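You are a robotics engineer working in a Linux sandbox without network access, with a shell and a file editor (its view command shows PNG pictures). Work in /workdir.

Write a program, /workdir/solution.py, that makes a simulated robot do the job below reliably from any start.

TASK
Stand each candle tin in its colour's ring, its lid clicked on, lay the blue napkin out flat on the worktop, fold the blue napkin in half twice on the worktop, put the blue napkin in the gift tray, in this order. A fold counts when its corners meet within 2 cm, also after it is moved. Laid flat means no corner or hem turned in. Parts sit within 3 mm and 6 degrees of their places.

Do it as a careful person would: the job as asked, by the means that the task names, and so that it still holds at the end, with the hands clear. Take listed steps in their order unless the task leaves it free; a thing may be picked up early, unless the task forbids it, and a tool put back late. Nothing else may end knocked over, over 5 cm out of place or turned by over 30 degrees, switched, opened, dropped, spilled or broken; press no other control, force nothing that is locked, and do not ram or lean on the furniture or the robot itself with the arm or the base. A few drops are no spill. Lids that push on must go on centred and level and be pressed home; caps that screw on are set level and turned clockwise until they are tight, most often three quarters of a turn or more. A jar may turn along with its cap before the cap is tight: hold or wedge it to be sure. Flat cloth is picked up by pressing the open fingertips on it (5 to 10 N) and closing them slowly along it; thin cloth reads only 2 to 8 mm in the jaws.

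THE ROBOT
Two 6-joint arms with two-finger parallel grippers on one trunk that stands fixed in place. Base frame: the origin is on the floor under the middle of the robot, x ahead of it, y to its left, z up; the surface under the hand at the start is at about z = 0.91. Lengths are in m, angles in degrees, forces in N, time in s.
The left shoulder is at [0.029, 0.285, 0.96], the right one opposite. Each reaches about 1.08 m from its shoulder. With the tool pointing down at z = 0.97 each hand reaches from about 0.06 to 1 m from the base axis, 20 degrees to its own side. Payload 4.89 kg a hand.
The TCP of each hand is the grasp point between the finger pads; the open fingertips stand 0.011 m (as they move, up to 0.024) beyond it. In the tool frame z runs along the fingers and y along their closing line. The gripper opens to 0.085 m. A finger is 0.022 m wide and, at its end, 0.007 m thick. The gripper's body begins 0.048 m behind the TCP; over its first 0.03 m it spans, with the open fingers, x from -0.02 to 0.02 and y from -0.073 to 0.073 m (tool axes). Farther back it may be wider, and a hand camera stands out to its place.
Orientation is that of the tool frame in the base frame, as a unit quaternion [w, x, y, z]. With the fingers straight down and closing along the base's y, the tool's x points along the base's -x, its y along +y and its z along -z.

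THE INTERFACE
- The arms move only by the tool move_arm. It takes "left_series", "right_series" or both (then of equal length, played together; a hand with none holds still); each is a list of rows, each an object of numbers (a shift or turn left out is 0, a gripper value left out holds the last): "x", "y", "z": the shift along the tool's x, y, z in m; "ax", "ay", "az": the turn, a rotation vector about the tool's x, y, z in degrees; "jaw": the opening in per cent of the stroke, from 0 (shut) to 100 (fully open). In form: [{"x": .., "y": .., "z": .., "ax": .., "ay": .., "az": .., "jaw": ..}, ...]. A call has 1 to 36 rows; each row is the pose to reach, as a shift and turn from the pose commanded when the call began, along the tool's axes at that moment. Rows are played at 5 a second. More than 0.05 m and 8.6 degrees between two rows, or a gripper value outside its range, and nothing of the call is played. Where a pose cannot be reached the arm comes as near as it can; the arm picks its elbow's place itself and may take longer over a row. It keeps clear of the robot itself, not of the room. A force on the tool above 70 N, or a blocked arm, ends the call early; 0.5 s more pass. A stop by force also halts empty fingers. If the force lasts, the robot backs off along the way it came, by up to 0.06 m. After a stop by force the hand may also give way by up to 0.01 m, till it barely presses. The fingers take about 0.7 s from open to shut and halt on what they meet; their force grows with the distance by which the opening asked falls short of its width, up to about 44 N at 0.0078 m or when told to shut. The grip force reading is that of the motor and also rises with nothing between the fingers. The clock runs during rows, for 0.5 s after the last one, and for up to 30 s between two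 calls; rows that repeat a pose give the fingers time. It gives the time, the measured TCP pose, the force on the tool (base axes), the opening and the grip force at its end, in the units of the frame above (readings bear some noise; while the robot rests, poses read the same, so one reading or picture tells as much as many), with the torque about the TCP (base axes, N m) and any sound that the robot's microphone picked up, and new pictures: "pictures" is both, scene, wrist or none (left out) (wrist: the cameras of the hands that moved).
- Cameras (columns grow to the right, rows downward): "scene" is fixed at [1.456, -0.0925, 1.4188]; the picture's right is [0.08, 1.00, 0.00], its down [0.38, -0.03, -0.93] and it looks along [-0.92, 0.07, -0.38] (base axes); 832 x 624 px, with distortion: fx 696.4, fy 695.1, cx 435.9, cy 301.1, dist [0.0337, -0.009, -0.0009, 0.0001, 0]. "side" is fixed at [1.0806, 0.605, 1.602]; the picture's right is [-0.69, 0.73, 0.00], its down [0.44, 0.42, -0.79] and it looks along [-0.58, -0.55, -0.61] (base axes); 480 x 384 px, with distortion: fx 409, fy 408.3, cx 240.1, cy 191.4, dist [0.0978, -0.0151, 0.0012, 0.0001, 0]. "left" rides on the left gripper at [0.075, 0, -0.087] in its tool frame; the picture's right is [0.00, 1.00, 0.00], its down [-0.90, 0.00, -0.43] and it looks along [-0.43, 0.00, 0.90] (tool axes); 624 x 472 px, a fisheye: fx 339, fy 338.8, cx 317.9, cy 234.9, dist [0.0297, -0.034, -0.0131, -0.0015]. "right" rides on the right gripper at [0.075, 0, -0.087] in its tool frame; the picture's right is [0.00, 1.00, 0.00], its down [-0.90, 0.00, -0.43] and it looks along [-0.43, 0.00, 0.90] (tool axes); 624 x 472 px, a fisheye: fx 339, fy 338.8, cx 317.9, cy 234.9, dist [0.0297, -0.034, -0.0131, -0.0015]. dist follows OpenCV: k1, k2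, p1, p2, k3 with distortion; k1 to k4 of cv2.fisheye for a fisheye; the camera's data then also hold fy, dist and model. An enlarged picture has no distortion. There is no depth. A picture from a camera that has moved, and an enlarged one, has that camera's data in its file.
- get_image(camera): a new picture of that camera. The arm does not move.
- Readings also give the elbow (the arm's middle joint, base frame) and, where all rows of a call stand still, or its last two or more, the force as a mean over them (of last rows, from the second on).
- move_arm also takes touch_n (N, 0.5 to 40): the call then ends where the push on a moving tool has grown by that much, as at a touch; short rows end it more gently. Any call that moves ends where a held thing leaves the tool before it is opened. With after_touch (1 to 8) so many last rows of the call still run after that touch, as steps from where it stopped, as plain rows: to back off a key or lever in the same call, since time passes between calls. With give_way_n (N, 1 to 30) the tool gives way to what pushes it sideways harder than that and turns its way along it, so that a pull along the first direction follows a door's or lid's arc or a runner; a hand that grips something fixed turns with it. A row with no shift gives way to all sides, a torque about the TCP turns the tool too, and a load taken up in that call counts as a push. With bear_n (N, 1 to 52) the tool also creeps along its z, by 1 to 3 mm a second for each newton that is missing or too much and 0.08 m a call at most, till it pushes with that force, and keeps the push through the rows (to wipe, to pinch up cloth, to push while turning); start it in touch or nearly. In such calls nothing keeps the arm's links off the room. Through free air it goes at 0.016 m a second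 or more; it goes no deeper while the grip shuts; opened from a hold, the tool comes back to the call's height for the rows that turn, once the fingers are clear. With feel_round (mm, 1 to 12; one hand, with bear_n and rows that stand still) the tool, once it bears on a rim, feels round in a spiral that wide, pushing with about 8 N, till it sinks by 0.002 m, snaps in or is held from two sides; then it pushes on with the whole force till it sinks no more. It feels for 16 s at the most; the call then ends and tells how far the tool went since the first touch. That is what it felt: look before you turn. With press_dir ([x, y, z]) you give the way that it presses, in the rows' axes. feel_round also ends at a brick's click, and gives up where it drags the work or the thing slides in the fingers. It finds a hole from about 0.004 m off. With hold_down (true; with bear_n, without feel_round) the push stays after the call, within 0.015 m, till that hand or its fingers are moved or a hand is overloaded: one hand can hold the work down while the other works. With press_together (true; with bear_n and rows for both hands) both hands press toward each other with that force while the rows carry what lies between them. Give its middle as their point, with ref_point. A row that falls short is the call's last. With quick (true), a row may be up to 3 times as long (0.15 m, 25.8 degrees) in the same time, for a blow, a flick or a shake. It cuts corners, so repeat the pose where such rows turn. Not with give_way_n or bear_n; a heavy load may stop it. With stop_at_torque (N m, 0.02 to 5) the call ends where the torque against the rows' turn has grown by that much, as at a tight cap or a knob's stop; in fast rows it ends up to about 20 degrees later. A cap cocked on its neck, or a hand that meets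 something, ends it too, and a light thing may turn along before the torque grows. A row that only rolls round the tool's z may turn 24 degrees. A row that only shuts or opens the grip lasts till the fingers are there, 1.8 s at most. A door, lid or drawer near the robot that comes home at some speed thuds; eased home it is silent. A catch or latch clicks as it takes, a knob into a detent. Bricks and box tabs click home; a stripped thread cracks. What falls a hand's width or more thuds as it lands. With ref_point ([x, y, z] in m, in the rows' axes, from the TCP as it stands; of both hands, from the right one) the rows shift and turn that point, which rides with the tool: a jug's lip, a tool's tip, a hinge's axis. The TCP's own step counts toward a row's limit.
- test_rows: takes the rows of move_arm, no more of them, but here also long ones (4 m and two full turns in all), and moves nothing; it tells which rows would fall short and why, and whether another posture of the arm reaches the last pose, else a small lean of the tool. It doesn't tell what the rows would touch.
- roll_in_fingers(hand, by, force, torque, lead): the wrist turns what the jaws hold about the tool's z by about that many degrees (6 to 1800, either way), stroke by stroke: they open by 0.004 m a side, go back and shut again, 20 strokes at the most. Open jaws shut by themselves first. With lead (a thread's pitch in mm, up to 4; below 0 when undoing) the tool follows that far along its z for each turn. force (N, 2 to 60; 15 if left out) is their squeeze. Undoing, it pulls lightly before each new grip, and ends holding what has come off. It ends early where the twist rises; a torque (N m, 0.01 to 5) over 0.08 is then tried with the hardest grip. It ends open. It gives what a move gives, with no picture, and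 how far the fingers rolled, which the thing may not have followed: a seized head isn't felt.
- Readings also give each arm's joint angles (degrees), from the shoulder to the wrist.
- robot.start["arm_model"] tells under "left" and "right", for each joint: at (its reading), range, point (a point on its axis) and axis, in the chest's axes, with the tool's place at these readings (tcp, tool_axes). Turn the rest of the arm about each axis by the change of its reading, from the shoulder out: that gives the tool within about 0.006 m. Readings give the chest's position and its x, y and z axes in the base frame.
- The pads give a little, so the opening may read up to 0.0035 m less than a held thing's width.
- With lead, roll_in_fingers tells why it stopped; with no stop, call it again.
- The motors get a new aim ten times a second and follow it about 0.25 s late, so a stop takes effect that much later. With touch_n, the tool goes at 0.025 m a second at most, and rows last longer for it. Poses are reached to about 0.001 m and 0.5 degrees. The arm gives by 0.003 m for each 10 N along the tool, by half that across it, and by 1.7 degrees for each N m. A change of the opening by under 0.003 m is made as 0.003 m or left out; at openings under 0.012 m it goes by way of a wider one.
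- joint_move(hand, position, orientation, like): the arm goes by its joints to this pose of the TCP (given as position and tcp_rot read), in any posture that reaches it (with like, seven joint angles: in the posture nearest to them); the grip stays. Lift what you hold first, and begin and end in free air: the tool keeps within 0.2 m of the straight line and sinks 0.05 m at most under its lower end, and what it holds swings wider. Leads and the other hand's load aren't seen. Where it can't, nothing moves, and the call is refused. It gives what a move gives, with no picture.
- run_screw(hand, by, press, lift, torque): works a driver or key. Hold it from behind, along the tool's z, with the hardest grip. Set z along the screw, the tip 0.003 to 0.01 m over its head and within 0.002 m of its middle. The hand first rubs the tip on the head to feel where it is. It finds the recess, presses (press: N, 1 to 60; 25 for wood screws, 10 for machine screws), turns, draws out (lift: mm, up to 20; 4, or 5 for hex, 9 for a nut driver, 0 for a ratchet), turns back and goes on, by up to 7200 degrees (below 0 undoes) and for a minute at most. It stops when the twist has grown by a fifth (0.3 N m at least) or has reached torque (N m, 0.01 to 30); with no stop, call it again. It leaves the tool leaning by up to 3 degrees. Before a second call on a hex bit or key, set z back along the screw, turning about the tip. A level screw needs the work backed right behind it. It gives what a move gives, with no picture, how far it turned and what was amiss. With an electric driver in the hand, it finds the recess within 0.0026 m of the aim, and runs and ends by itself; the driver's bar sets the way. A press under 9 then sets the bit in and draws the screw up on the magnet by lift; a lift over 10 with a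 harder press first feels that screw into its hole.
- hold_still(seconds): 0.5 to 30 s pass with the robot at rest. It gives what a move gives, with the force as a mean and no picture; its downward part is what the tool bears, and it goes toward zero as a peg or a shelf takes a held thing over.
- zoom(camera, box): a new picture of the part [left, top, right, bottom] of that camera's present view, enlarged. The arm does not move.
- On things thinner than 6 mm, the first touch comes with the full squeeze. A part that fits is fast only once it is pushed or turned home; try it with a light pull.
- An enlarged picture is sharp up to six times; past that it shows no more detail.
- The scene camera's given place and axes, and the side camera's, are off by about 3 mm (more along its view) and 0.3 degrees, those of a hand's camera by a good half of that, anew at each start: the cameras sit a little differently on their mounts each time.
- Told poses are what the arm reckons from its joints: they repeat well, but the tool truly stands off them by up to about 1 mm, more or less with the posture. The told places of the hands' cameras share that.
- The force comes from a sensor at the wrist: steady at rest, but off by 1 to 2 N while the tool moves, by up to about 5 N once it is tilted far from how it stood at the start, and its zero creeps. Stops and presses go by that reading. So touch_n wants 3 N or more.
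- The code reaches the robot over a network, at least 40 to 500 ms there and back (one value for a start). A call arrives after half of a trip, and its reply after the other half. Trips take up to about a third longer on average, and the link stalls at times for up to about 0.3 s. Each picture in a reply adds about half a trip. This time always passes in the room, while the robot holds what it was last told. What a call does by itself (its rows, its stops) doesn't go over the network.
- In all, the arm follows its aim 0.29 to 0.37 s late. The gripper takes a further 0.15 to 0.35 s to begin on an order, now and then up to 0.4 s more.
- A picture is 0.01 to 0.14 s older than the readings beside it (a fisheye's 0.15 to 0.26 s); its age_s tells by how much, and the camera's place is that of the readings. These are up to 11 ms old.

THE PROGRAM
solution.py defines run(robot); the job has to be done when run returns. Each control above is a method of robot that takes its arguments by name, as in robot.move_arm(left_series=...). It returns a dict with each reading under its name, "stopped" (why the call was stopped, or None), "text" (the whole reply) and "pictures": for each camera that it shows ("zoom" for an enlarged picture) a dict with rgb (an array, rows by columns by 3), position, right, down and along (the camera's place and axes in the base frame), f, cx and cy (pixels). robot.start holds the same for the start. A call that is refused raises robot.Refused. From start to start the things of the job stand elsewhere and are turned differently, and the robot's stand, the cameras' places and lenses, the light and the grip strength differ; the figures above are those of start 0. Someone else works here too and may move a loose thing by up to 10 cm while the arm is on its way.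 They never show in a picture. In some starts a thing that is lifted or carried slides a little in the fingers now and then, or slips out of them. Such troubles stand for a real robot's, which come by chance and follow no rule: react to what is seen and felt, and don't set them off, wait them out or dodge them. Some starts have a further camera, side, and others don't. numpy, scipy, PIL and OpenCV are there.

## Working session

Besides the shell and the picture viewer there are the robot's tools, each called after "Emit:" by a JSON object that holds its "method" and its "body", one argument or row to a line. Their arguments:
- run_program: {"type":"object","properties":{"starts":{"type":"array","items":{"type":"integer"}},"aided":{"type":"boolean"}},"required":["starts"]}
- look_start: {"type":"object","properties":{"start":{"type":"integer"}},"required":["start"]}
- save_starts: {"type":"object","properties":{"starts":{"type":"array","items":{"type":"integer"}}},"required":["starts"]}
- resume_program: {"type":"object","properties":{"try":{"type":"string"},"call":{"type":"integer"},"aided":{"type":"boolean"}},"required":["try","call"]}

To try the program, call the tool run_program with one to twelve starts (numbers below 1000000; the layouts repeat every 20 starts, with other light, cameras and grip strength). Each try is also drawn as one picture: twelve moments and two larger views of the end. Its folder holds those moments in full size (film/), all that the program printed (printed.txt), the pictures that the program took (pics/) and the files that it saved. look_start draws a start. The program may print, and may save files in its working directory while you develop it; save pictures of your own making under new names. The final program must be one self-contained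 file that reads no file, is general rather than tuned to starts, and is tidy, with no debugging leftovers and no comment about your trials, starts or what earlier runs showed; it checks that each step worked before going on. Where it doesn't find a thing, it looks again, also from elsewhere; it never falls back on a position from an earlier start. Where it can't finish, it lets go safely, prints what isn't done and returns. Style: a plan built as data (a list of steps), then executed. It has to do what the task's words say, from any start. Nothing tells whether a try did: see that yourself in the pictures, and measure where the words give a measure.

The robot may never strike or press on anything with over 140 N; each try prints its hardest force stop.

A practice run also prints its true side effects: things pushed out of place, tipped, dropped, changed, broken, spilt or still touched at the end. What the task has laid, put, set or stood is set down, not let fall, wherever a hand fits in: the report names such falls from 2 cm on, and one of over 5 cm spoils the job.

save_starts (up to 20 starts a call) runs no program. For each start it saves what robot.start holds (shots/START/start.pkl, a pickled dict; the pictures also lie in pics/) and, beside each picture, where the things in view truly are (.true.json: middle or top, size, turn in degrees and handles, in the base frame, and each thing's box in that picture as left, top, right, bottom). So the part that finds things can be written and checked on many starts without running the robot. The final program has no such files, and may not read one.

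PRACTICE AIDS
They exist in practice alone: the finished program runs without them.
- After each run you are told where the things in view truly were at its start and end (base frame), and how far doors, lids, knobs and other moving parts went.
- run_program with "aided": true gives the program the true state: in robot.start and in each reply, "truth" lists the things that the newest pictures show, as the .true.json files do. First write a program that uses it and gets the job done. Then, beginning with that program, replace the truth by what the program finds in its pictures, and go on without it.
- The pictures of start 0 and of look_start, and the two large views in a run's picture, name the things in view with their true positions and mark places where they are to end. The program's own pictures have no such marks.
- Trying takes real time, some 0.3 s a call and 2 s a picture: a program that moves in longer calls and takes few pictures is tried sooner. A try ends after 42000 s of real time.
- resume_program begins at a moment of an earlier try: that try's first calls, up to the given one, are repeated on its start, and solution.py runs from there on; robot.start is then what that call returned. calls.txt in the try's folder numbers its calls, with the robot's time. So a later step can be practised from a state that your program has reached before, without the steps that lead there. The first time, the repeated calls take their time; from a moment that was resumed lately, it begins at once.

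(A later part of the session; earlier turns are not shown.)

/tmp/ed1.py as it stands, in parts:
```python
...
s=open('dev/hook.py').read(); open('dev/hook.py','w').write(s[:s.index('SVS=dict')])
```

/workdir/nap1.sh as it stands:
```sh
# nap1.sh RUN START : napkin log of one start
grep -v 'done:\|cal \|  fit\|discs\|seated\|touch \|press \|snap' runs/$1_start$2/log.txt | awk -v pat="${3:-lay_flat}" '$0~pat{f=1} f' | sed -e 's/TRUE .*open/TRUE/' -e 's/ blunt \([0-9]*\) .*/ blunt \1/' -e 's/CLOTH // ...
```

```bash
cd /workdir; cat src/g_napkin.py src/z_run.py; cat mkfinal.sh
```

```text
# ---------------------------------------------------------------- the napkin: looking and holding

OVERHANG = 0.015  # how far the napkin's end stands over the worktop's edge to be gripped
SCOOP = -60  # lean of a hand that grips it there
ABREAST = 0.05  # half the distance between two hands that hold one end of the folded napkin
CLOSE = 0.063  # half the least distance between two upright hands
EVEN, REACHING = (12, 12), (2, 25)  # how far the left and the right one then lean away from the other

# Length and breadth of the napkin's blue as seen from above, and how far an outline may be off them.
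Form = namedtuple('Form', 'long short slack blunt bulge')
FLAT = Form(0.288, 0.285, 0.012, 0.0085, 0.018)
DOG_EARED = Form(0.288, 0.283, 0.014, 0.035, 0.03)
DOUBLED = Form(0.283, 0.142, 0.014, 0.02, 0.014)
QUARTERED = Form(0.147, 0.145, 0.015, 0.02, 0.014)


def lane(bench):
    """y of the middle of the strip of worktop on which the napkin is worked."""
    return bench.tray[1] - 0.475


def bed(bench):
    """The middle of the napkin's place in the tray."""
    return bench.tray + turned(NAPKIN_BED, bench.tray_turn)


def look_at_napkin(bench, xy=None, height=0.42):
    """Finds the napkin and looks at it from straight above."""
    home = np.array([bench.edge + 0.16, lane(bench)])
    for guess in (home if xy is None else xy, home + [0, 0.22], home - [0, 0.25], home + [0.18, 0]):
        for _ in range(3):
            pic = bench.look_down('left' if guess[1] > -0.08 else 'right', guess, height)
            view = TopView(pic, guess, 0.3, TABLE + 0.002)
            mask = blue(view) * (view.xy[..., 0] > bench.edge - 0.06)
            points = outline(view, mask)
            if points is None:
                break
            cloth = Cloth(view, mask, points)
            LOGCLOTH(cloth)
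            if apart(cloth.centre, guess) < 0.06:
                return cloth
            guess = cloth.centre
    raise Trouble('the napkin is not to be seen')


def lies_as(cloth, form):
    """Whether the outline is a clean rectangle of this form."""
    short, long = sorted((cloth.sides[:2] + cloth.sides[2:]) / 2)
    return (cloth.blunt.max() < form.blunt and cloth.bulge < form.bulge and np.abs(cloth.sides[:2] - cloth.sides[2:]).max() < 0.02
            and max(abs(long - form.long), abs(short - form.short)) < form.slack)


def last_seen(bench):
    """The napkin as the step before left it or, after a trouble, as it is now."""
    cloth, bench.cloth = bench.cloth or look_at_napkin(bench), None
    return cloth


def pair(middle, height, half, turn=0.0, lean=0.0, yaw=None, width=0.0, splay=(0, 0)):
    """Both hands, half from the middle on either side, leaning about the line between them.
    Their cameras are on the outside, unless a yaw is given for both."""
    return {hand: within_reach(hand, by_tips(at(middle + turned([0, side * half], turn), TABLE + height),
                                             width, turn + (yaw or -90 * side), turned([0, lean], turn), outward))
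            for (hand, side), outward in zip(SIDE.items(), splay)}


def pair_of(left, right):
    """Middle, half distance and turn of two spots."""
    return (left + right) / 2, apart(left, right) / 2, heading(turned(left - right, -90))


def go_through(arms, stations, **options):
    return arms.go({hand: [station[hand] for station in stations] for hand in stations[0]}, **options)


def part(arms, xy, splay):
    """Takes the two hands up over xy and away from each other."""
    go_through(arms, [pair(xy, 0.16, ABREAST, lean=-30, splay=splay), pair([xy[0], min(xy[1], 0.1)], 0.18, 0.2, lean=-20)])


def come_down(bench, spots, width):
    """Brings the fingertips of the hands just over their spots on the worktop, given as (xy, yaw)."""
    arms = bench.arms
    close = len(spots) == 2 and apart(*(xy for xy, _ in spots.values())) < 2 * CLOSE
    goals = {hand: within_reach(hand, by_tips(at(xy, TABLE + 0.004 + 0.002 * close), width, yaw, splay=EVEN[0] * close))
             for hand, (xy, yaw) in spots.items()}
    above = {hand: within_reach(hand, shifted(goal, z=0.06)) for hand, goal in goals.items()}
    if len(goals) == 1:
        bench.travel(*next(iter(above.items())), width=width)
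    else:
        arms.go({hand: [within_reach(hand, shifted(p, y=0.08 * SIDE[hand] * close, z=SAFE + 0.03 - p[2])), p]
                 for hand, p in above.items()}, width=width)
    arms.move({hand: shifted(goal, z=0.015) for hand, goal in goals.items()}, step=0.02)
    arms.move(goals, step=0.008)


def holds_cloth(arms, hand, least=0.0006, most=0.0135):
    return least < arms.width(hand) < most


def check_held(arms, hands=HANDS):
    LOG('held', [(arms.width(h), arms.state[h + '_finger_force'], np.round(arms.force(h), 1).tolist()) for h in hands])
    if not all(holds_cloth(arms, hand) for hand in hands):
        raise Trouble('the cloth slipped out of the fingers')


def pinch(bench, spots, width):
    """Presses the open fingertips on the cloth and closes them along it."""
    arms = bench.arms
    come_down(bench, spots, width)
    widths = [width, width, *np.linspace(width, 0, 6), 0, 0]
    arms.play({hand: [(arms.aim[hand], w) for w in widths] for hand in spots}, bear_n=7)
    arms.move({hand: shifted(arms.measured(hand), z=0.002) for hand in spots}, width=0.0, rest=2)
    LOG('held', [(arms.width(h), arms.state[h + '_finger_force'], np.round(arms.force(h), 1).tolist()) for h in spots])
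    if not all(holds_cloth(arms, hand, least=0.00135) for hand in spots):
        raise Trouble('the fingers did not take the cloth')


def pull_taut(arms, place, half):
    """Draws the hands apart till the cloth between them is taut; place gives their poses for a half distance."""
    arms.move(place(half), step=0.004, touch_n=3)
    check_held(arms)
    tips = [arms.measured(h)[:3] + attitude(arms.measured(h)).apply([0, 0, fingertips(0)]) for h in HANDS]
    return apart(*tips) / 2 - 0.0015


def lift_off(arms, hands):
    """Lifts the fingertips off the cloth, and the hands away from each other."""
    arms.go({hand: [within_reach(hand, p) for p in (shifted(arms.aim[hand], z=0.04), shifted(raised(arms.aim[hand], SAFE), y=0.06 * SIDE[hand]))]
             for hand in hands})


def slide(bench, cloth, shifts):
    """Draws the left and the right side of the napkin along x, with fingertips pressed on its leading end."""
    arms, ahead = bench.arms, np.mean(shifts) > 0
    spots = {}
    for hand, k, shift in zip(HANDS, (3, 2) if ahead else (0, 1), shifts):
        xy = cloth.nearest(cloth.corners[k]) + turned([-0.03 if ahead else 0.03, -0.02 * SIDE[hand]], cloth.turn)
        spots[hand] = (np.array([max(xy[0], bench.edge + 0.014 - min(shift, 0)), xy[1]]), -90 * SIDE[hand])
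    if spots['left'][0][1] - spots['right'][0][1] < 0.09:
        spots = {'left': (cloth.heart, 0)}
    come_down(bench, spots, 0.026)
    ends = {hand: shifted(arms.aim[hand], shift, 0.001 * SIDE[hand]) for hand, shift in zip(spots, shifts)}
    arms.play({hand: [(arms.aim[hand], None)] * 2 for hand in spots}, bear_n=7)
    arms.move({hand: within_reach(hand, raised(end, arms.aim[hand][2])) for hand, end in ends.items()},
              step=0.01, rest=1, bear_n=7)
    lift_off(arms, spots)
    return look_at_napkin(bench, cloth.centre + [np.mean(shifts), 0])


def open_corner(bench, cloth, k):
    """Holds the napkin down with one hand. The other sweeps a turned-up corner outward, just clear of
    the cloth under it, and presses it flat."""
    arms, corner, depth = bench.arms, cloth.corners[k], cloth.blunt[k]
    sweeper, holder = HANDS if k in (0, 3) else HANDS[::-1]
    out, run = unit(corner - cloth.centre), 0.024 + 2 * depth
    yaw = (heading(out) + 90) % 180 - 90 - 90 * SIDE[sweeper]
    come_down(bench, {sweeper: (corner - run * out, yaw), holder: (corner - 0.28 * out, -90 * SIDE[holder])}, 0.0)
    arms.bear(holder, 8, hold_down=True)
    arms.bear(sweeper, 4, rows=2)
    clear = shifted(arms.measured(sweeper), z=0.003)
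    arms.move({sweeper: clear}, rest=1)
    LOG('clear', np.round(arms.measured(sweeper) - clear, 4)[2], arms.force(sweeper))
    arms.move({sweeper: within_reach(sweeper, shifted(clear, *(run - depth / 2) * out))}, step=0.006, touch_n=5)
    LOG('swept', k, arms.force(sweeper), arms.force(holder))
    arms.bear(sweeper, 10, rows=12)
    lift_off(arms, HANDS)
    return look_at_napkin(bench, cloth.centre)


def lay_down(bench, hands):
    """Trails the cloth that these hands hold down onto the middle of the worktop."""
    arms = bench.arms
    height = max(np.mean([arms.aim[hand][2] for hand in hands]) - TABLE, 0.1)
    for other in set(HANDS) - set(hands):
        arms.move({other: [raised(arms.aim[other], TABLE + height), pose((0.5, lane(bench) + 0.45 * SIDE[other], 1.2))]})
    x, y = np.mean([arms.aim[hand][:2] for hand in hands], axis=0)
    for place in ((x, y, height), (bench.edge + 0.08 + 0.7 * height, lane(bench), height), (bench.edge + 0.08, lane(bench), 0.04)):
        shift = np.add(place, [0, 0, TABLE]) - np.mean([arms.aim[hand][:3] for hand in hands], axis=0)
        arms.move({hand: within_reach(hand, shifted(arms.aim[hand], *shift)) for hand in hands}, step=0.03)
    bench.hem_faces = (1, 0)


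# ---------------------------------------------------------------- the napkin: laying it flat

def fetch_back(bench, cloth):
    """Takes the napkin off the tray and onto the worktop."""
    arms = bench.arms
    pinch(bench, {'left': (cloth.heart, -90)}, 0.04)
    arms.go({'left': within_reach('left', raised(arms.aim['left'], TABLE + 0.3))}, step=0.03)
    lay_down(bench, ['left'])
    arms.grip(['left'], 0.03)


def all_on_top(bench, cloth):
    """Draws the napkin in till none of it hangs over the worktop's edge."""
    for _ in range(3):
        if cloth.points[:, 0].min() > bench.edge + 0.003:
            break
        spread = cloth.area > 0.7 * NAPKIN ** 2
        shifts = bench.edge + NAPKIN + 0.024 - cloth.corners[[3, 2], 0]
        cloth = slide(bench, cloth, np.maximum(shifts, 0.01) if spread else (0.07, 0.07))
    return cloth


def shake_out(bench, cloth):
    """Lifts the napkin by the ends of a hem, draws it taut and trails it over the worktop.
    A whole hem is let go just beyond the edge, where it drops open."""
    arms, y = bench.arms, lane(bench)
    corners = sorted(find_hem(cloth.view, cloth.mask, bench.hem_faces), key=lambda corner: -corner.xy[1])
    depth = (0.011, 0.016, 0.021)[bench.misses % 3]
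    spots = {hand: (c.xy + 0.011 * c.along + depth * c.inward, heading(turned(c.along, 90 * SIDE[hand])) - 90 * SIDE[hand])
             for hand, c in zip(HANDS, corners)}
    LOG('hem', spots)
    bench.misses += 1
    pinch(bench, spots, 0.032)
    bench.misses = 0
    middle, half, turn = pair_of(*(xy for xy, _ in spots.values()))
    arms.go({hand: within_reach(hand, shifted(arms.aim[hand], z=0.06)) for hand in HANDS}, step=0.03)
    high, splay = np.array([bench.edge + 0.2, y]), EVEN if half < CLOSE else (0, 0)
    go_through(arms, [pair(middle + (high - middle) * t, 0.08 + 0.215 * t, half, turn * (1 - t), -20 * t, splay=splay)
                      for t in (0.3, 0.65, 1)], step=0.04)
    FAIL('drop', bench)
    check_held(arms)
    half = pull_taut(arms, lambda h: pair(high, 0.295, h, lean=-20, splay=splay), 0.145)
    LOG('half', half)
    bench.hem_faces = (1, 0)
    end = bench.edge + (0 if half > 0.1 else 0.06)
    way = ((0.32, 0.29, -35), (0.32, 0.285, -35), (0.28, 0.225, -30), (0.12, 0.05, -5), (0.03, 0.01, 0), (-0.008, 0.006, 0))
    go_through(arms, [pair([min(end + x, bench.edge + 0.32), y], z, half, lean=lean, splay=splay) for x, z, lean in way], step=0.03)
    check_held(arms)
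    arms.go(pair([end - 0.02, y], 0.006, half, splay=splay), width=0.03, rest=2)
    go_through(arms, [pair([end - 0.02, y], 0.12, half, splay=splay), pair([end, y], 0.13, max(half, 0.13))])


def lay_flat(bench):
    cloth = look_at_napkin(bench)
    if cloth.centre[1] > bed(bench)[1] - 0.12:
        fetch_back(bench, cloth)
        cloth = look_at_napkin(bench)
    shake_out(bench, all_on_top(bench, cloth))
    cloth = all_on_top(bench, look_at_napkin(bench, np.array([bench.edge + 0.13, lane(bench)])))
    for k in range(4):
        if lies_as(cloth, DOG_EARED) and cloth.blunt[k] > FLAT.blunt:
            cloth = all_on_top(bench, open_corner(bench, cloth, k))
    if not lies_as(cloth, FLAT) or cloth.points[:, 0].min() < bench.edge:
        if cloth.area > 0.8 * NAPKIN ** 2:
            tucked_under = lies_as(cloth, DOG_EARED) and cloth.blunt[2:].max() > FLAT.blunt
            bench.hem_faces = (1, 0) if tucked_under else (-1, 0)
        raise Trouble('it does not lie flat yet')
    bench.cloth = cloth


# ---------------------------------------------------------------- the napkin: folding it and putting it in

def near_end(bench, cloth, form):
    """The left and the right corner of the folded napkin's near end.
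    An end that stands far over the edge droops, so the doubled napkin is also measured from its far end."""
    ends = cloth.corners[:2].copy()
    if form is DOUBLED:
        ends[:, 0] = np.minimum(ends[:, 0] - STRIPE * (not bench.white_far),
                                cloth.corners[[3, 2], 0] + STRIPE * bench.white_far - NAPKIN - 0.002)
    return ends


def end_at_edge(bench, cloth, form):
    """Checks the napkin's folded form, and slides it till its near end stands the right way over the edge."""
    for _ in range(4):
        over = bench.edge - near_end(bench, cloth, form)[:, 0]
        LOG('near end', np.round(over, 4), bench.white_far)
        in_shape = lies_as(cloth, form)
        if in_shape and over.min() > 0.004 and over.max() < 0.027 and 0.01 < over.mean() < 0.023:
            return cloth
        drooping = over.max() > 0.022 and abs(cloth.sides[2] - form.short) < form.slack and cloth.area > 0.75 * form.long * form.short
        if not (in_shape or drooping) or np.abs(over).max() > 0.12 or cloth.sides[1] < cloth.sides[0] - 0.03:
            break
        cloth = slide(bench, cloth, over - OVERHANG if in_shape else over - 0.012)
    raise Rumpled('it does not lie neatly folded at the edge')


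def fold_once(bench):
    """Lifts the napkin along its middle line and lays it down doubled, one end over the worktop's edge."""
    arms, cloth = bench.arms, last_seen(bench)
    if not lies_as(cloth, FLAT):
        raise Rumpled('it does not lie flat any more')
    left, right = cloth.middle_of(3), cloth.middle_of(1)
    across, inset = unit(left - right), 0.012
    white_left = cloth.whiteness(3) > cloth.whiteness(1)
    left, right = left + across * (STRIPE * white_left - inset), right - across * (STRIPE * (not white_left) - inset)
    bench.hem_faces, bench.white_far = (-1, 0), white_left
    pinch(bench, {'left': (left, heading(across)), 'right': (right, heading(across))}, 0.034)
    middle, half, turn = pair_of(left, right)

    def hanging(xy, half, turn):
        return pair(xy, 0.17, half, turn, yaw=90)

    arms.go(hanging(middle, half, turn), step=0.025)
    half = pull_taut(arms, lambda h: hanging(middle, h, turn), half + 0.008)
    LOG('half', half, white_left, cloth.whiteness(3), cloth.whiteness(1))
    crease = np.array([bench.edge - OVERHANG + NAPKIN / 2, min(lane(bench) + 0.11, 0.125)])

    def along(run, z, lean):
        return pair(crease + [0, run], z, half, -90, lean, yaw=90)

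    start = crease - [0, 0.22]
    go_through(arms, [hanging(middle + (start - middle) * t, half, turn - (90 + turn) * t)
                      for t in np.linspace(0, 1, 9)[1:]], rest=2)
    check_held(arms)
    way = ((-0.22, 0.142, 0), (-0.15, 0.119, -10), (-0.1, 0.083, -20), (-0.05, 0.035, -35), (0, 0.012, -35))
    go_through(arms, [along(*stop) for stop in way], step=0.02)
    check_held(arms)
    bench.hem_faces = (0, -1)
    arms.go(along(0, 0.016, -35), width=max(map(arms.width, HANDS)) + 0.012, rest=2)
    go_through(arms, [along(0.025, 0.03, -35), along(0.025, 0.09, -20)], step=0.015)
    arms.go({hand: pose((bench.edge + 0.1, 0.22 * SIDE[hand], SAFE + 0.07)) for hand in HANDS})
    bench.cloth = end_at_edge(bench, look_at_napkin(bench, crease - [0, 0.07]), DOUBLED)
    FAIL('f1', bench)


def grip_overhang(bench, y, splay):
    """Takes all layers of the end that stands over the worktop's edge between the fingers of both hands."""
    arms = bench.arms

    def lower_tips(run, z, width):
        middle = np.array([run, z]) + turned([width / 2, 0], -SCOOP)
        return pair([bench.edge + middle[0], y], middle[1], ABREAST, lean=SCOOP, width=width, splay=splay)

    go_through(arms, [pair([bench.edge + 0.05, y], 0.16, half, lean=-20, width=0.06, splay=splay) for half in (0.17, ABREAST)]
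               + [lower_tips(-0.045, 0.03, 0.06)], width=0.06)
    go_through(arms, [lower_tips(-0.042, -0.036, 0.06), lower_tips(-0.022, -0.036, 0.06)], step=0.02)
    arms.move(lower_tips(-0.008, -0.036, 0.06), step=0.005, touch_n=8)
    rise = [(z, w, w) for z, w in zip(np.linspace(-0.032, -0.008, 6), np.linspace(0.055, 0.03, 6))]
    rise += [(-0.008, 0.03, w) for w in (0.03, 0.02, 0.01, 0, 0, 0, 0)]
    arms.play({hand: [(lower_tips(-0.008, z, w)[hand], opening) for z, w, opening in rise] for hand in HANDS})
    LOG('held', [(arms.width(h), arms.state[h + '_finger_force'], np.round(arms.force(h), 1).tolist()) for h in HANDS])
    if not all(holds_cloth(arms, hand, 0.0012, 0.008) for hand in HANDS):
        arms.grip(HANDS, 0.03, rows=4)
        go_through(arms, [lower_tips(-0.05, -0.008, 0.03), lower_tips(-0.05, 0.04, 0.03)], step=0.01)
        part(arms, [bench.edge + 0.05, y], splay)
        raise Trouble('the fingers did not take its end cleanly')


def fold_again(bench):
    """Draws the doubled napkin over the edge by one end till the other end stands over it, and lays end on end."""
    arms, cloth = bench.arms, last_seen(bench)
    if lies_as(cloth, QUARTERED):
        bench.cloth = cloth
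        return
    (x, y), half, askew = pair_of(*near_end(bench, end_at_edge(bench, cloth, DOUBLED), DOUBLED))
    grip_overhang(bench, y, EVEN)
    bench.white_far = not bench.white_far
    bite = bench.edge + 0.001 - x
    flap = NAPKIN / 2 - bite

    def along(run, z, lean):
        return pair([bench.edge - OVERHANG + run, y], z, ABREAST, lean=lean, splay=EVEN)

    def page(angle):
        return NAPKIN / 2 + flap * np.cos(np.radians(angle)), 0.012 + 0.8 * flap * np.sin(np.radians(angle))

    way = ((0.035, 0.05, -55), (0.06, 0.15, -35), (0.05, 0.25, -20), (0.03, 0.3, -15), (-0.04, 0.3, -15))
    go_through(arms, [along(*stop) for stop in way], step=0.03, rest=3)
    check_held(arms)
    way = ((-0.04, 0.24, -10), (0.03, 0.2, -5), (0.12, 0.14, 0), (0.21, 0.06, 15), (NAPKIN - bite - 0.005, 0.018, 20))
    go_through(arms, [along(*stop) for stop in way], step=0.02)
    check_held(arms)
    go_through(arms, [along(*page(angle), 20 - angle * 20 / 105) for angle in range(15, 106, 15)], step=0.02, rest=2)
    found = find_end(bench.eyes.picture('left'), np.array([bench.edge, y]))
    if not found:
        raise Rumpled('its other end is not to be seen')
    corner, turn = found
    base = corner - turned([STRIPE * (not bench.white_far), half], turn)
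    LOG('base', np.round(base - [bench.edge, y], 4), round(turn, 1), round(askew, 1))

    def over_base(run, z, lean, width=0.0):
        return pair(base + turned([run, 0], turn), z, ABREAST, turn - askew, lean, width=width, splay=EVEN)

    go_through(arms, [over_base(*page(angle), SCOOP * min((angle - 105) / 60, 1)) for angle in range(120, 181, 15)], step=0.02)
    check_held(arms)
    gap = max(map(arms.width, HANDS)) + 0.01
    arms.go(over_base(bite, 0.01 + gap / 2, SCOOP, gap), width=gap, rest=3)
    go_through(arms, [over_base(-0.022, 0.008 + gap / 2, SCOOP, gap), over_base(-0.025, 0.05, -40, gap)], step=0.01)
    part(arms, [bench.edge + 0.05, y], EVEN)
    bench.cloth = end_at_edge(bench, look_at_napkin(bench, base + [NAPKIN / 4, 0], 0.3), QUARTERED)
    FAIL('f2', bench)


def lies_in_tray(bench, cloth):
    return apart(cloth.centre, bed(bench)) < 0.03 and lies_as(cloth, QUARTERED)


def put_in_tray(bench):
    """Grips all layers of the folded napkin, carries it to the tray and lays it in, creased side first."""
    arms, cloth = bench.arms, last_seen(bench)
    if lies_in_tray(bench, cloth):
        return
    bench.survey_tray()
    (x, y), _, askew = pair_of(*near_end(bench, end_at_edge(bench, cloth, QUARTERED), QUARTERED))
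    grip_overhang(bench, y, REACHING)

    def in_bed(run, z, lean, width=0.0):
        return pair(bed(bench) + turned([run + bench.edge - OVERHANG - x, 0], bench.tray_turn), TRAY_FLOOR - TABLE + z,
                    ABREAST, bench.tray_turn - askew, lean, width=width, splay=REACHING)

    lift = ((0.015, 0.05, -55), (0.05, 0.13, -50), (0.07, 0.19, -50))
    go_through(arms, [pair([bench.edge + run, y], z, ABREAST, lean=lean, splay=REACHING) for run, z, lean in lift]
               + [in_bed(0.03, 0.185, -50), in_bed(0.061, 0.16, -50)], step=0.025, rest=3)
    check_held(arms)
    way = ((0.061, 0.13, -50), (0.034, 0.11, -50), (0.002, 0.085, -50), (-0.026, 0.055, -45), (-0.044, 0.028, -40),
           (-0.048, 0.016, -35), (-0.054, 0.016, -35))
    go_through(arms, [in_bed(*stop) for stop in way], step=0.012)
    check_held(arms)
    gap = max(map(arms.width, HANDS)) + 0.013
    arms.go(in_bed(-0.055, 0.02, -35, gap), width=gap, rest=3)
    go_through(arms, [in_bed(-0.073, 0.042, -35, gap), in_bed(-0.08, 0.1, -35, gap)], step=0.01)
    part(arms, bed(bench) - [0.06, 0], REACHING)
    FAIL('tray', bench)
    if not lies_in_tray(bench, look_at_napkin(bench, bed(bench), 0.3)):
        raise Rumpled('it does not lie folded in its place')


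# ---------------------------------------------------------------- the plan

Step = namedtuple('Step', 'outcome action arguments tries')
LAY_FLAT = Step('the napkin laid out flat', lay_flat, (), 12)
PLAN = [
    Step('the gift tray found', get_bearings, (), 3),
    Step('the right camera calibrated', calibrate_right, (), 3),
    *(Step(f'the {colour} tin stood in its ring', stand_tin, (colour,), 5) for colour in COLOURS),
    *(Step(f'the lid clicked onto the {colour} tin', close_tin, (colour,), 5) for colour in COLOURS),
    LAY_FLAT,
    Step('the napkin folded once', fold_once, (), 9),
    Step('the napkin folded twice', fold_again, (), 7),
    Step('the napkin put in the tray', put_in_tray, (), 7),
]


def recover(bench):
    """Puts down whatever is held, lifts the hands clear and forgets where the loose things were."""
    arms = bench.arms
    for hand in HANDS:
        if (holds(arms, hand, TIN) or holds(arms, hand, LID)) and arms.state[hand + '_finger_force'] > 10:
            arms.move({hand: raised(arms.aim[hand], TABLE + 0.02)}, step=0.005, touch_n=4)
    holding = [hand for hand in HANDS if holds_cloth(arms, hand)]
    if any(arms.aim[hand][2] > TABLE + 0.05 for hand in holding):
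        lay_down(bench, holding)
    for hand in HANDS:
        arms.grip([hand], min(arms.width(hand) + 0.02, STROKE))
    for hand in HANDS:
        if arms.aim[hand][2] < SAFE - 0.025:
            arms.move({hand: within_reach(hand, raised(arms.aim[hand], SAFE))})
    bench.discs, bench.cloth = [], None


def run(robot):
    bench, number, tried = Bench(robot), 0, [0] * len(PLAN)
    while number < len(PLAN) and tried[number] < PLAN[number].tries:
        step = PLAN[number]
        tried[number] += 1
        try:
            step.action(bench, *step.arguments)
            print('done:', step.outcome)
            number += 1
        except (Trouble, robot.Refused) as trouble:
            print(f'trouble with "{step.outcome}": {trouble}')
            recover(bench)
            if isinstance(trouble, Rumpled):
                number = PLAN.index(LAY_FLAT)
    for step in PLAN[number:]:
        print('NOT DONE:', step.outcome)
cat src/[a-g]_*.py src/z_run.py | grep -v '^ *\(LOG\|LOGCLOTH\|FAIL\|SNAP\|WRIST\)(' > solution.py && python -c "import solution" && python -m pyflakes solution.py 2>/dev/null; wc -l solution.py
```

```bash
cd /workdir; ./nap1.sh 027 287; ls runs/027_start287; ls runs/027_start287/film
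```

```text
472 q48 lay_flat sides [143 184 134 219] bulge 40 area 0.298 turn -15 blunt 30 TRUE 0.33 top 0.957 d [ 94 125 130 150 189 211]
472 hem {'left': (([0.5255, 0.0940]), -112.1008), 'right': (([ 0.5853, -0.0615]), 155.3108)}
487 held [(0.0015, 42.6), (0.0015, 41.6)]
493 held [(0.0015, 41.9), (0.0021, 41.4)]
496 held [(0.0015, 41.5), (0.0021, 41.7)]
496 half 0.1133
501 held [(0.0015, 41.4), (0.0015, 41.9)]
508 q49 lay_flat sides [282 259 279 260] bulge 9 area 0.848 turn 0 blunt 7 TRUE 0.89 top 0.917 d [257 265 269 285 363 396]
525 q50 lay_flat sides [284 286 279 294] bulge 8 area 0.959 turn 3 blunt 6 TRUE 0.98 top 0.922 d [280 286 296 297 404 416]
552 held [(0.0021, 40.4), (0.0021, 40.8)]
556 held [(0.0021, 41.0), (0.0021, 40.3)]
556 half 0.1348 True 0.2222 0.0674
561 held [(0.0021, 40.3), (0.0021, 40.5)]
565 held [(0.0021, 40.2), (0.0021, 41.0)]
575 q51 fold_once sides [141 286 141 285] bulge 5 area 0.476 turn -0 blunt 3 TRUE 0.49 top 0.923 d [ 7 27 269 272 288 291]
575 near end [0.0177 0.0156] True
575 near end [0.0177 0.0156] True
591 held [(0.0021, 42.0), (0.0021, 41.5)]
595 held [(0.0021, 41.5), (0.0021, 42.1)]
601 held [(0.0021, 41.8), (0.0021, 42.2)]
605 base [-0.0162  0.0115] -2.0 0.9
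610 held [(0.0021, 41.4), (0.0021, 41.8)]
621 q53 fold_again sides [146 142 144 146] bulge 4 area 0.250 turn -2 blunt 2 TRUE 0.26 top 0.93 d [ 3 12 13 25 27 27]
621 near end [0.0154 0.0221] False
625 near end [0.0154 0.0221] False
648 held [(0.0029, 42.0), (0.0076, 4.8)]
654 held [(0.0029, 41.7), (0.0029, 42.3)]
659 held [(0.0029, 41.9), (0.0029, 41.9)]
671 q55 put_in_tray sides [147 149 147 147] bulge 4 area 0.262 turn -2 blunt 2 TRUE 0.27 top 0.933 d [ 4 11 12 23 23 23]
c048_lay_flat.jpg
c049_lay_flat.jpg
c050_lay_flat.jpg
c051_fold_once.jpg
c053_fold_again.jpg
c055_put_in_tray.jpg
calls.txt
film
film.png
log.txt
pics
printed.txt
q001.pkl
q002.pkl
q003.pkl
q004.pkl
q005.pkl
q006.pkl
q007.pkl
q008.pkl
q009.pkl
q010.pkl
q011.pkl
q012.pkl
q013.pkl
q014.pkl
q015.pkl
q016.pkl
q017.pkl
q018.pkl
q019.pkl
q020.pkl
q021.pkl
q022.pkl
q023.pkl
q024.pkl
q025.pkl
q026.pkl
q027.pkl
q028.pkl
q029.pkl
q030.pkl
q031.pkl
q032.pkl
q033.pkl
q034.pkl
q035.pkl
q036.pkl
q037.pkl
q038.pkl
q039.pkl
q040.pkl
q041.pkl
q042.pkl
q043.pkl
q044.pkl
q045.pkl
q046.pkl
q047.pkl
q048.pkl
q049.pkl
q050.pkl
q051.pkl
q052.pkl
q053.pkl
q054.pkl
q055.pkl
solution.py
00_0s.png
01_28s.png
02_57s.png
03_94s.png
04_126s.png
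05_162s.png
06_202s.png
07_257s.png
08_318s.png
09_445s.png
10_561s.png
11_671s.png
```

```bash
cd /workdir; ./nap1.sh 027 290 | tail -40; cat dev/hook.py
```

```text
438 q47 lay_flat sides [128 193 147 185] bulge 45 area 0.281 turn -6 blunt 33 TRUE 0.31 top 0.966 d [ 98 105 137 143 203 232]
438 hem {'left': (([0.4579 , 0.1129]), -99.6201), 'right': (([ 0.5315, -0.0297]), 162.7684)}
467 held [(0.002, 39.0), (0.0, 17.0)]
467 trouble with "the napkin laid out flat": the fingers did not take the cloth
479 q48 lay_flat sides [140 163 103 179] bulge 46 area 0.321 turn -4 blunt 4 TRUE 0.35 top 0.963 d [112 117 140 171 215 231]
479 hem {'left': (([0.4662, 0.1144]), -98.2262), 'right': (([ 0.5281, -0.0421]), 153.4504)}
494 held [(0.002, 42.8), (0.002, 33.7)]
499 held [(0.002, 43.1), (0.002, 33.5)]
503 held [(0.002, 42.4), (0.002, 33.6)]
503 half 0.1248
508 held [(0.002, 42.4), (0.002, 33.9)]
515 q49 lay_flat sides [279 238 279 233] bulge 7 area 0.768 turn 0 blunt 2 TRUE 0.81 top 0.921 d [242 246 281 288 369 381]
532 q50 lay_flat sides [285 291 280 288] bulge 9 area 0.963 turn -0 blunt 5 TRUE 0.98 top 0.919 d [288 289 294 296 408 417]
550 held [(0.002, 41.5), (0.002, 33.9)]
554 held [(0.002, 41.6), (0.002, 33.3)]
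554 half 0.1351 True 0.2113 0.0593
558 held [(0.002, 41.4), (0.002, 33.6)]
563 held [(0.002, 41.9), (0.002, 33.2)]
572 q51 fold_once sides [142 284 140 283] bulge 5 area 0.471 turn 0 blunt 2 TRUE 0.49 top 0.921 d [ 5 14 289 290 291 292]
572 near end [0.018  0.0153] True
572 near end [0.018  0.0153] True
588 held [(0.002, 42.9), (0.002, 43.2)]
592 held [(0.002, 42.9), (0.002, 43.0)]
598 held [(0.002, 42.9), (0.002, 42.5)]
602 base [-0.0178  0.0194] -4.4 1.1
607 held [(0.002, 42.6), (0.002, 43.2)]
610   SHORT left [  0.358   0.145   0.979 -99.852 -16.714 -37.953] [ 1.4000e-02 -0.0000e+00 -4.2000e-02 -2.6630e+00 -3.5770e+00 -1.9297e+01] [-0.2  0.
610   SHORT right [ 3.4700e-01  3.5000e-02  9.7900e-01  8.8911e+01  9.2070e+00 -4.0435e+01] [ 5.0000e-03 -1.0000e-03 -4.1000e-02  2.8720e+00 -3.7500e-
610 trouble with "the napkin folded twice": the arm did not get there
625 q53 fold_again sides [145 123 142 140] bulge 4 area 0.225 turn -6 blunt 1 TRUE 0.26 top 0.929 d [ 6 7 14 15 15 16]
628 q54 fold_again sides [145 138 141 144] bulge 4 area 0.241 turn -6 blunt 3 TRUE 0.26 top 0.929 d [ 6 7 14 15 15 16]
632 near end [0.0192 0.0298] False
650 q56 put_in_tray sides [144 137 140 141] bulge 4 area 0.238 turn -1 blunt 2 TRUE 0.25 top 0.925 d [ 5 5 12 13 14 15]
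650 near end [0.0133 0.014 ] False
670 held [(0.0024, 42.2), (0.0031, 8.0)]
676 held [(0.0024, 42.8), (0.0031, 8.4)]
681 held [(0.0024, 43.1), (0.0031, 8.1)]
693 q57 put_in_tray sides [148 147 148 148] bulge 4 area 0.258 turn -1 blunt 2 TRUE 0.26 top 0.931 d [ 4 5 13 13 14 14]

# ---- dev harness
import time as _time, pickle as _pickle
_T0=_time.time(); _B=[None]; _N=[0]
def LOG(*a):
    open('log.txt','a').write(' '.join(str(x) for x in ('%.0f'%_B[0].arms.state['t'],)+a)+'\n')
_print=print
def print(*a):
    LOG(*a); 
    if a[0]!='done:': _print('%.0f'%_B[0].arms.state['t'],*a)
_init=Bench.__init__
def _i(s,r): _B[0]=s; _init(s,r)
_TRUTH=[None]
Bench.__init__=_i
_play=Arms._play
def _p(s,paths,options):
    r=_play(s,paths,options)
    extra=[l for l in r['text'].split('\n') if not l.startswith(('left','right','t:','chest')) and 'as much as was asked' not in l and l.strip()]
    if extra: LOG('  TEXT',list(paths),{k:v for k,v in options.items()},' | '.join(extra)[:260])
    for h,p in paths.items():
        d=s.measured(h)-p[-1][0]
        if not r['stopped'] and 'bear_n' not in options and np.linalg.norm(d[:3])>0.004: LOG('  SHORT',h,np.round(p[-1][0],3),np.round(d,3),s.force(h))
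    return r
Arms._play=_p
_corr=Eyes._corrected
def _c(s,hand,pic):
    pic=_corr(s,hand,pic); _N[0]+=1
    _pickle.dump({k:v for k,v in pic.items() if k!='rgb'}|dict(hand=hand,t=s.arms.state['t'],png=cv2.imencode('.png',pic['rgb'])[1]),open('q%03d.pkl'%_N[0],'wb')); return pic
Eyes._corrected=_c
_fit=fit_circle
def fit_circle(pic,guess,shape,**k):
    r=_fit(pic,guess,shape,**k); LOG('  fit q%d'%_N[0],{TIN:'tin',LID:'lid',RING:'ring'}[shape],np.round(r[0],4),np.round((r[0]-guess)*1000,1),round(r[1],1),round(r[2],2)); return r
_fd=find_discs
def find_discs(*a):
    D=_fd(*a); LOG('  discs q%d'%_N[0],' '.join('%s(%.2f,%.2f)[%.2f,%.2f]'%(colour_of(d.shade),*d.seen[:2],*d.shade) for d in D)); return D
_run=run
def run(robot):
    _run(robot); b=_B[0]; LOG('cal',b.eyes.error,'edge',b.edge,'tray',b.tray,b.tray_turn,'real',round(_time.time()-_T0))

def _pic(s,hand):
    r=s.robot.get_image(camera=hand); n=[t for t in r.get('truth',[]) if t['name']=='blue napkin']; _TRUTH[0]=n[0] if n else None
    return s._corrected(hand,r['pictures'][hand])
Eyes.picture=_pic
def LOGCLOTH(c):
    N=_TRUTH[0]; step=[f.function for f in __import__('inspect').stack(0) if f.function in ('lay_flat','fold_once','fold_again','put_in_tray')]
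    LOG('CLOTH q%d'%_N[0],step[:1],'sides',np.round(c.sides*1000).astype(int),'bulge %.0f area %.3f turn %.0f blunt %.0f'%(c.bulge*1000,c.area/NAPKIN**2,c.turn,c.blunt.max()*1000),np.round(c.corners*1000).astype(int).tolist())
    if N:
        C=np.array(N['own_corners']); D=np.linalg.norm(C[:,None]-C[None],axis=-1)
        LOG('  TRUE',np.round(C*1000).astype(int).tolist(),'open',N['lies_open'],'top',N['top_z'],'d',np.round(np.sort(D[np.triu_indices(4,1)])*1000).astype(int))
    im=np.ascontiguousarray(c.view.rgb[::-1,::-1,::-1].astype(np.uint8)); px=lambda p: tuple(int(a) for a in (len(im)-1-c.view.pixel(p))[::-1])
    for k in c.corners: cv2.circle(im,px(k),2,(0,0,255),-1)
    for k in (N['own_corners'] if N else []): cv2.circle(im,px(k[:2]),2,(0,255,0),-1)
    cv2.imwrite('c%03d_%s.jpg'%(_N[0],step[0] if step else ''),im[100:-100,100:-100] if len(im)>500 else im)
def SNAP(name,point,half=0.2):
    robot=_B[0].arms.robot; W,H=832,624; p=_SCENE
    d=point-p['position']; uv=np.array([p['f']*(d@p['right'])/(d@p['along'])+p['cx'],p['f']*(d@p['down'])/(d@p['along'])+p['cy']]); r=half*p['f']/np.linalg.norm(d)
    u=np.clip(uv[0],r,W-r); v=np.clip(uv[1],r,H-r)
    cv2.imwrite('s%03d_%s.jpg'%(_N[0],name),robot.zoom(camera='scene',box=[int(a) for a in (u-r,v-r,u+r,v+r)])['pictures']['zoom']['rgb'][:,:,::-1])
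def WRIST(name,h):
    cv2.imwrite('w%03d_%s.jpg'%(_N[0],name),(255*(_B[0].arms.robot.get_image(camera=h)['pictures'][h]['rgb'][60:420,130:500,::-1]/255.)**0.7).astype(np.uint8))
_run2=run
def run(robot):
    global _SCENE
    _SCENE=Eyes._as_arrays((robot.start['pictures'].get('scene') or robot.get_image(camera='scene')['pictures']['scene']))
    _run2(robot)
V={}
def FAIL(what,b):
    if V.get('fail')==what:
        V['fail']='done'
        if what=='drop': b.arms.grip(['right'],.03); b.arms.grip(['right'],0,rows=4)
        else: raise Rumpled('forced')
```

```bash
cd /workdir; grep -n 'TRUE\|CLOTH' runs/027_start287/log.txt | cut -c1-260; python3 - <<'E'
import cv2,numpy as np
fs=['c050_lay_flat','c051_fold_once','c053_fold_again','c055_put_in_tray']
ims=[cv2.resize(cv2.imread('runs/027_start287/%s.jpg'%f),None,fx=1.6,fy=1.6) for f in fs]
cv2.imwrite('v/t.jpg',np.vstack([np.hstack(ims[:2]),np.hstack(ims[2:])]))
E
for s in 280 282 283 285 287 289 290 291 293 294 299; do echo -n "$s: "; ./nap1.sh 027 $s | grep 'fold_once\|fold_again\|put_in_tray' | grep TRUE | sed 's/.* d \[/[/' | tr '\n' ' '; echo; done
```

```text
95:472 CLOTH q48 ['lay_flat'] sides [143 184 134 219] bulge 40 area 0.298 turn -15 blunt 30 [[497, 122], [526, -17], [701, -75], [708, 60]]
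96:472   TRUE [[650, 60, 911], [703, -18, 911], [595, -80, 911], [525, 96, 911]] open 0.33 top 0.957 d [ 94 125 130 150 189 211]
103:508 CLOTH q49 ['lay_flat'] sides [282 259 279 260] bulge 9 area 0.848 turn 0 blunt 7 [[455, 214], [448, -68], [706, -57], [715, 222]]
104:508   TRUE [[713, 229, 911], [717, -56, 911], [450, -66, 882], [460, 199, 879]] open 0.89 top 0.917 d [257 265 269 285 363 396]
105:525 CLOTH q50 ['lay_flat'] sides [284 286 279 294] bulge 8 area 0.959 turn 3 blunt 6 [[479, 206], [491, -78], [776, -56], [772, 224]]
106:525   TRUE [[772, 230, 911], [785, -56, 911], [489, -75, 911], [477, 205, 911]] open 0.98 top 0.922 d [280 286 296 297 404 416]
113:575 CLOTH q51 ['fold_once'] sides [141 286 141 285] bulge 5 area 0.476 turn -0 blunt 3 [[444, 139], [445, -2], [731, -6], [728, 135]]
114:575   TRUE [[737, -6, 918], [449, -7, 911], [446, -4, 905], [717, 12, 918]] open 0.49 top 0.923 d [  7  27 269 272 288 291]
123:621 CLOTH q53 ['fold_again'] sides [146 142 144 146] bulge 4 area 0.250 turn -2 blunt 2 [[446, 152], [439, 6], [581, 2], [592, 146]]
124:621   TRUE [[447, 2, 907], [441, 7, 916], [439, 9, 914], [464, 20, 912]] open 0.26 top 0.93 d [ 3 12 13 25 27 27]
131:671 CLOTH q55 ['put_in_tray'] sides [147 149 147 147] bulge 4 area 0.262 turn -2 blunt 2 [[534, 438], [528, 291], [678, 286], [682, 433]]
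132:671   TRUE [[533, 287, 917], [532, 292, 927], [530, 295, 926], [549, 303, 916]] open 0.27 top 0.933 d [ 4 11 12 23 23 23]
280: [ 3 10 289 290 293 294] [ 6 6 6 6 7 10] [ 4 7 7 9 10 11] 
282: [ 4 7 289 290 292 293] [ 6 6 8 9 12 13] [ 5 5 6 9 11 12] 
283: [ 6 10 284 288 292 296] [ 4 6 8 9 10 16] [4 6 7 8 9 9] 
285: [ 4 8 287 289 292 294] [ 6 6 6 8 8 10] [ 4 6 7 7 7 10] 
287: [ 7 27 269 272 288 291] [ 3 12 13 25 27 27] [ 4 11 12 23 23 23] 
289: [ 4 9 290 290 294 294] [3 4 5 5 6 7] [2 5 7 7 7 9] 
290: [ 5 14 289 290 291 292] [ 6 7 14 15 15 16] [ 6 7 14 15 15 16] [ 5 5 12 13 14 15] [ 4 5 13 13 14 14] 
291: [ 4 11 284 286 293 295] [ 7 8 9 10 11 13] [ 4 8 9 11 12 12] 
293: [ 5 10 290 291 291 292] [4 6 7 7 7 8] [3 5 6 6 7 9] 
294: [ 5 24 289 291 292 295] [ 5 5 8 15 16 18] [ 4 7 8 14 15 17] 
299: [ 5 21 284 287 291 294] [ 8 8 9 10 11 14] [ 4 7 7 9 9 11] 
```

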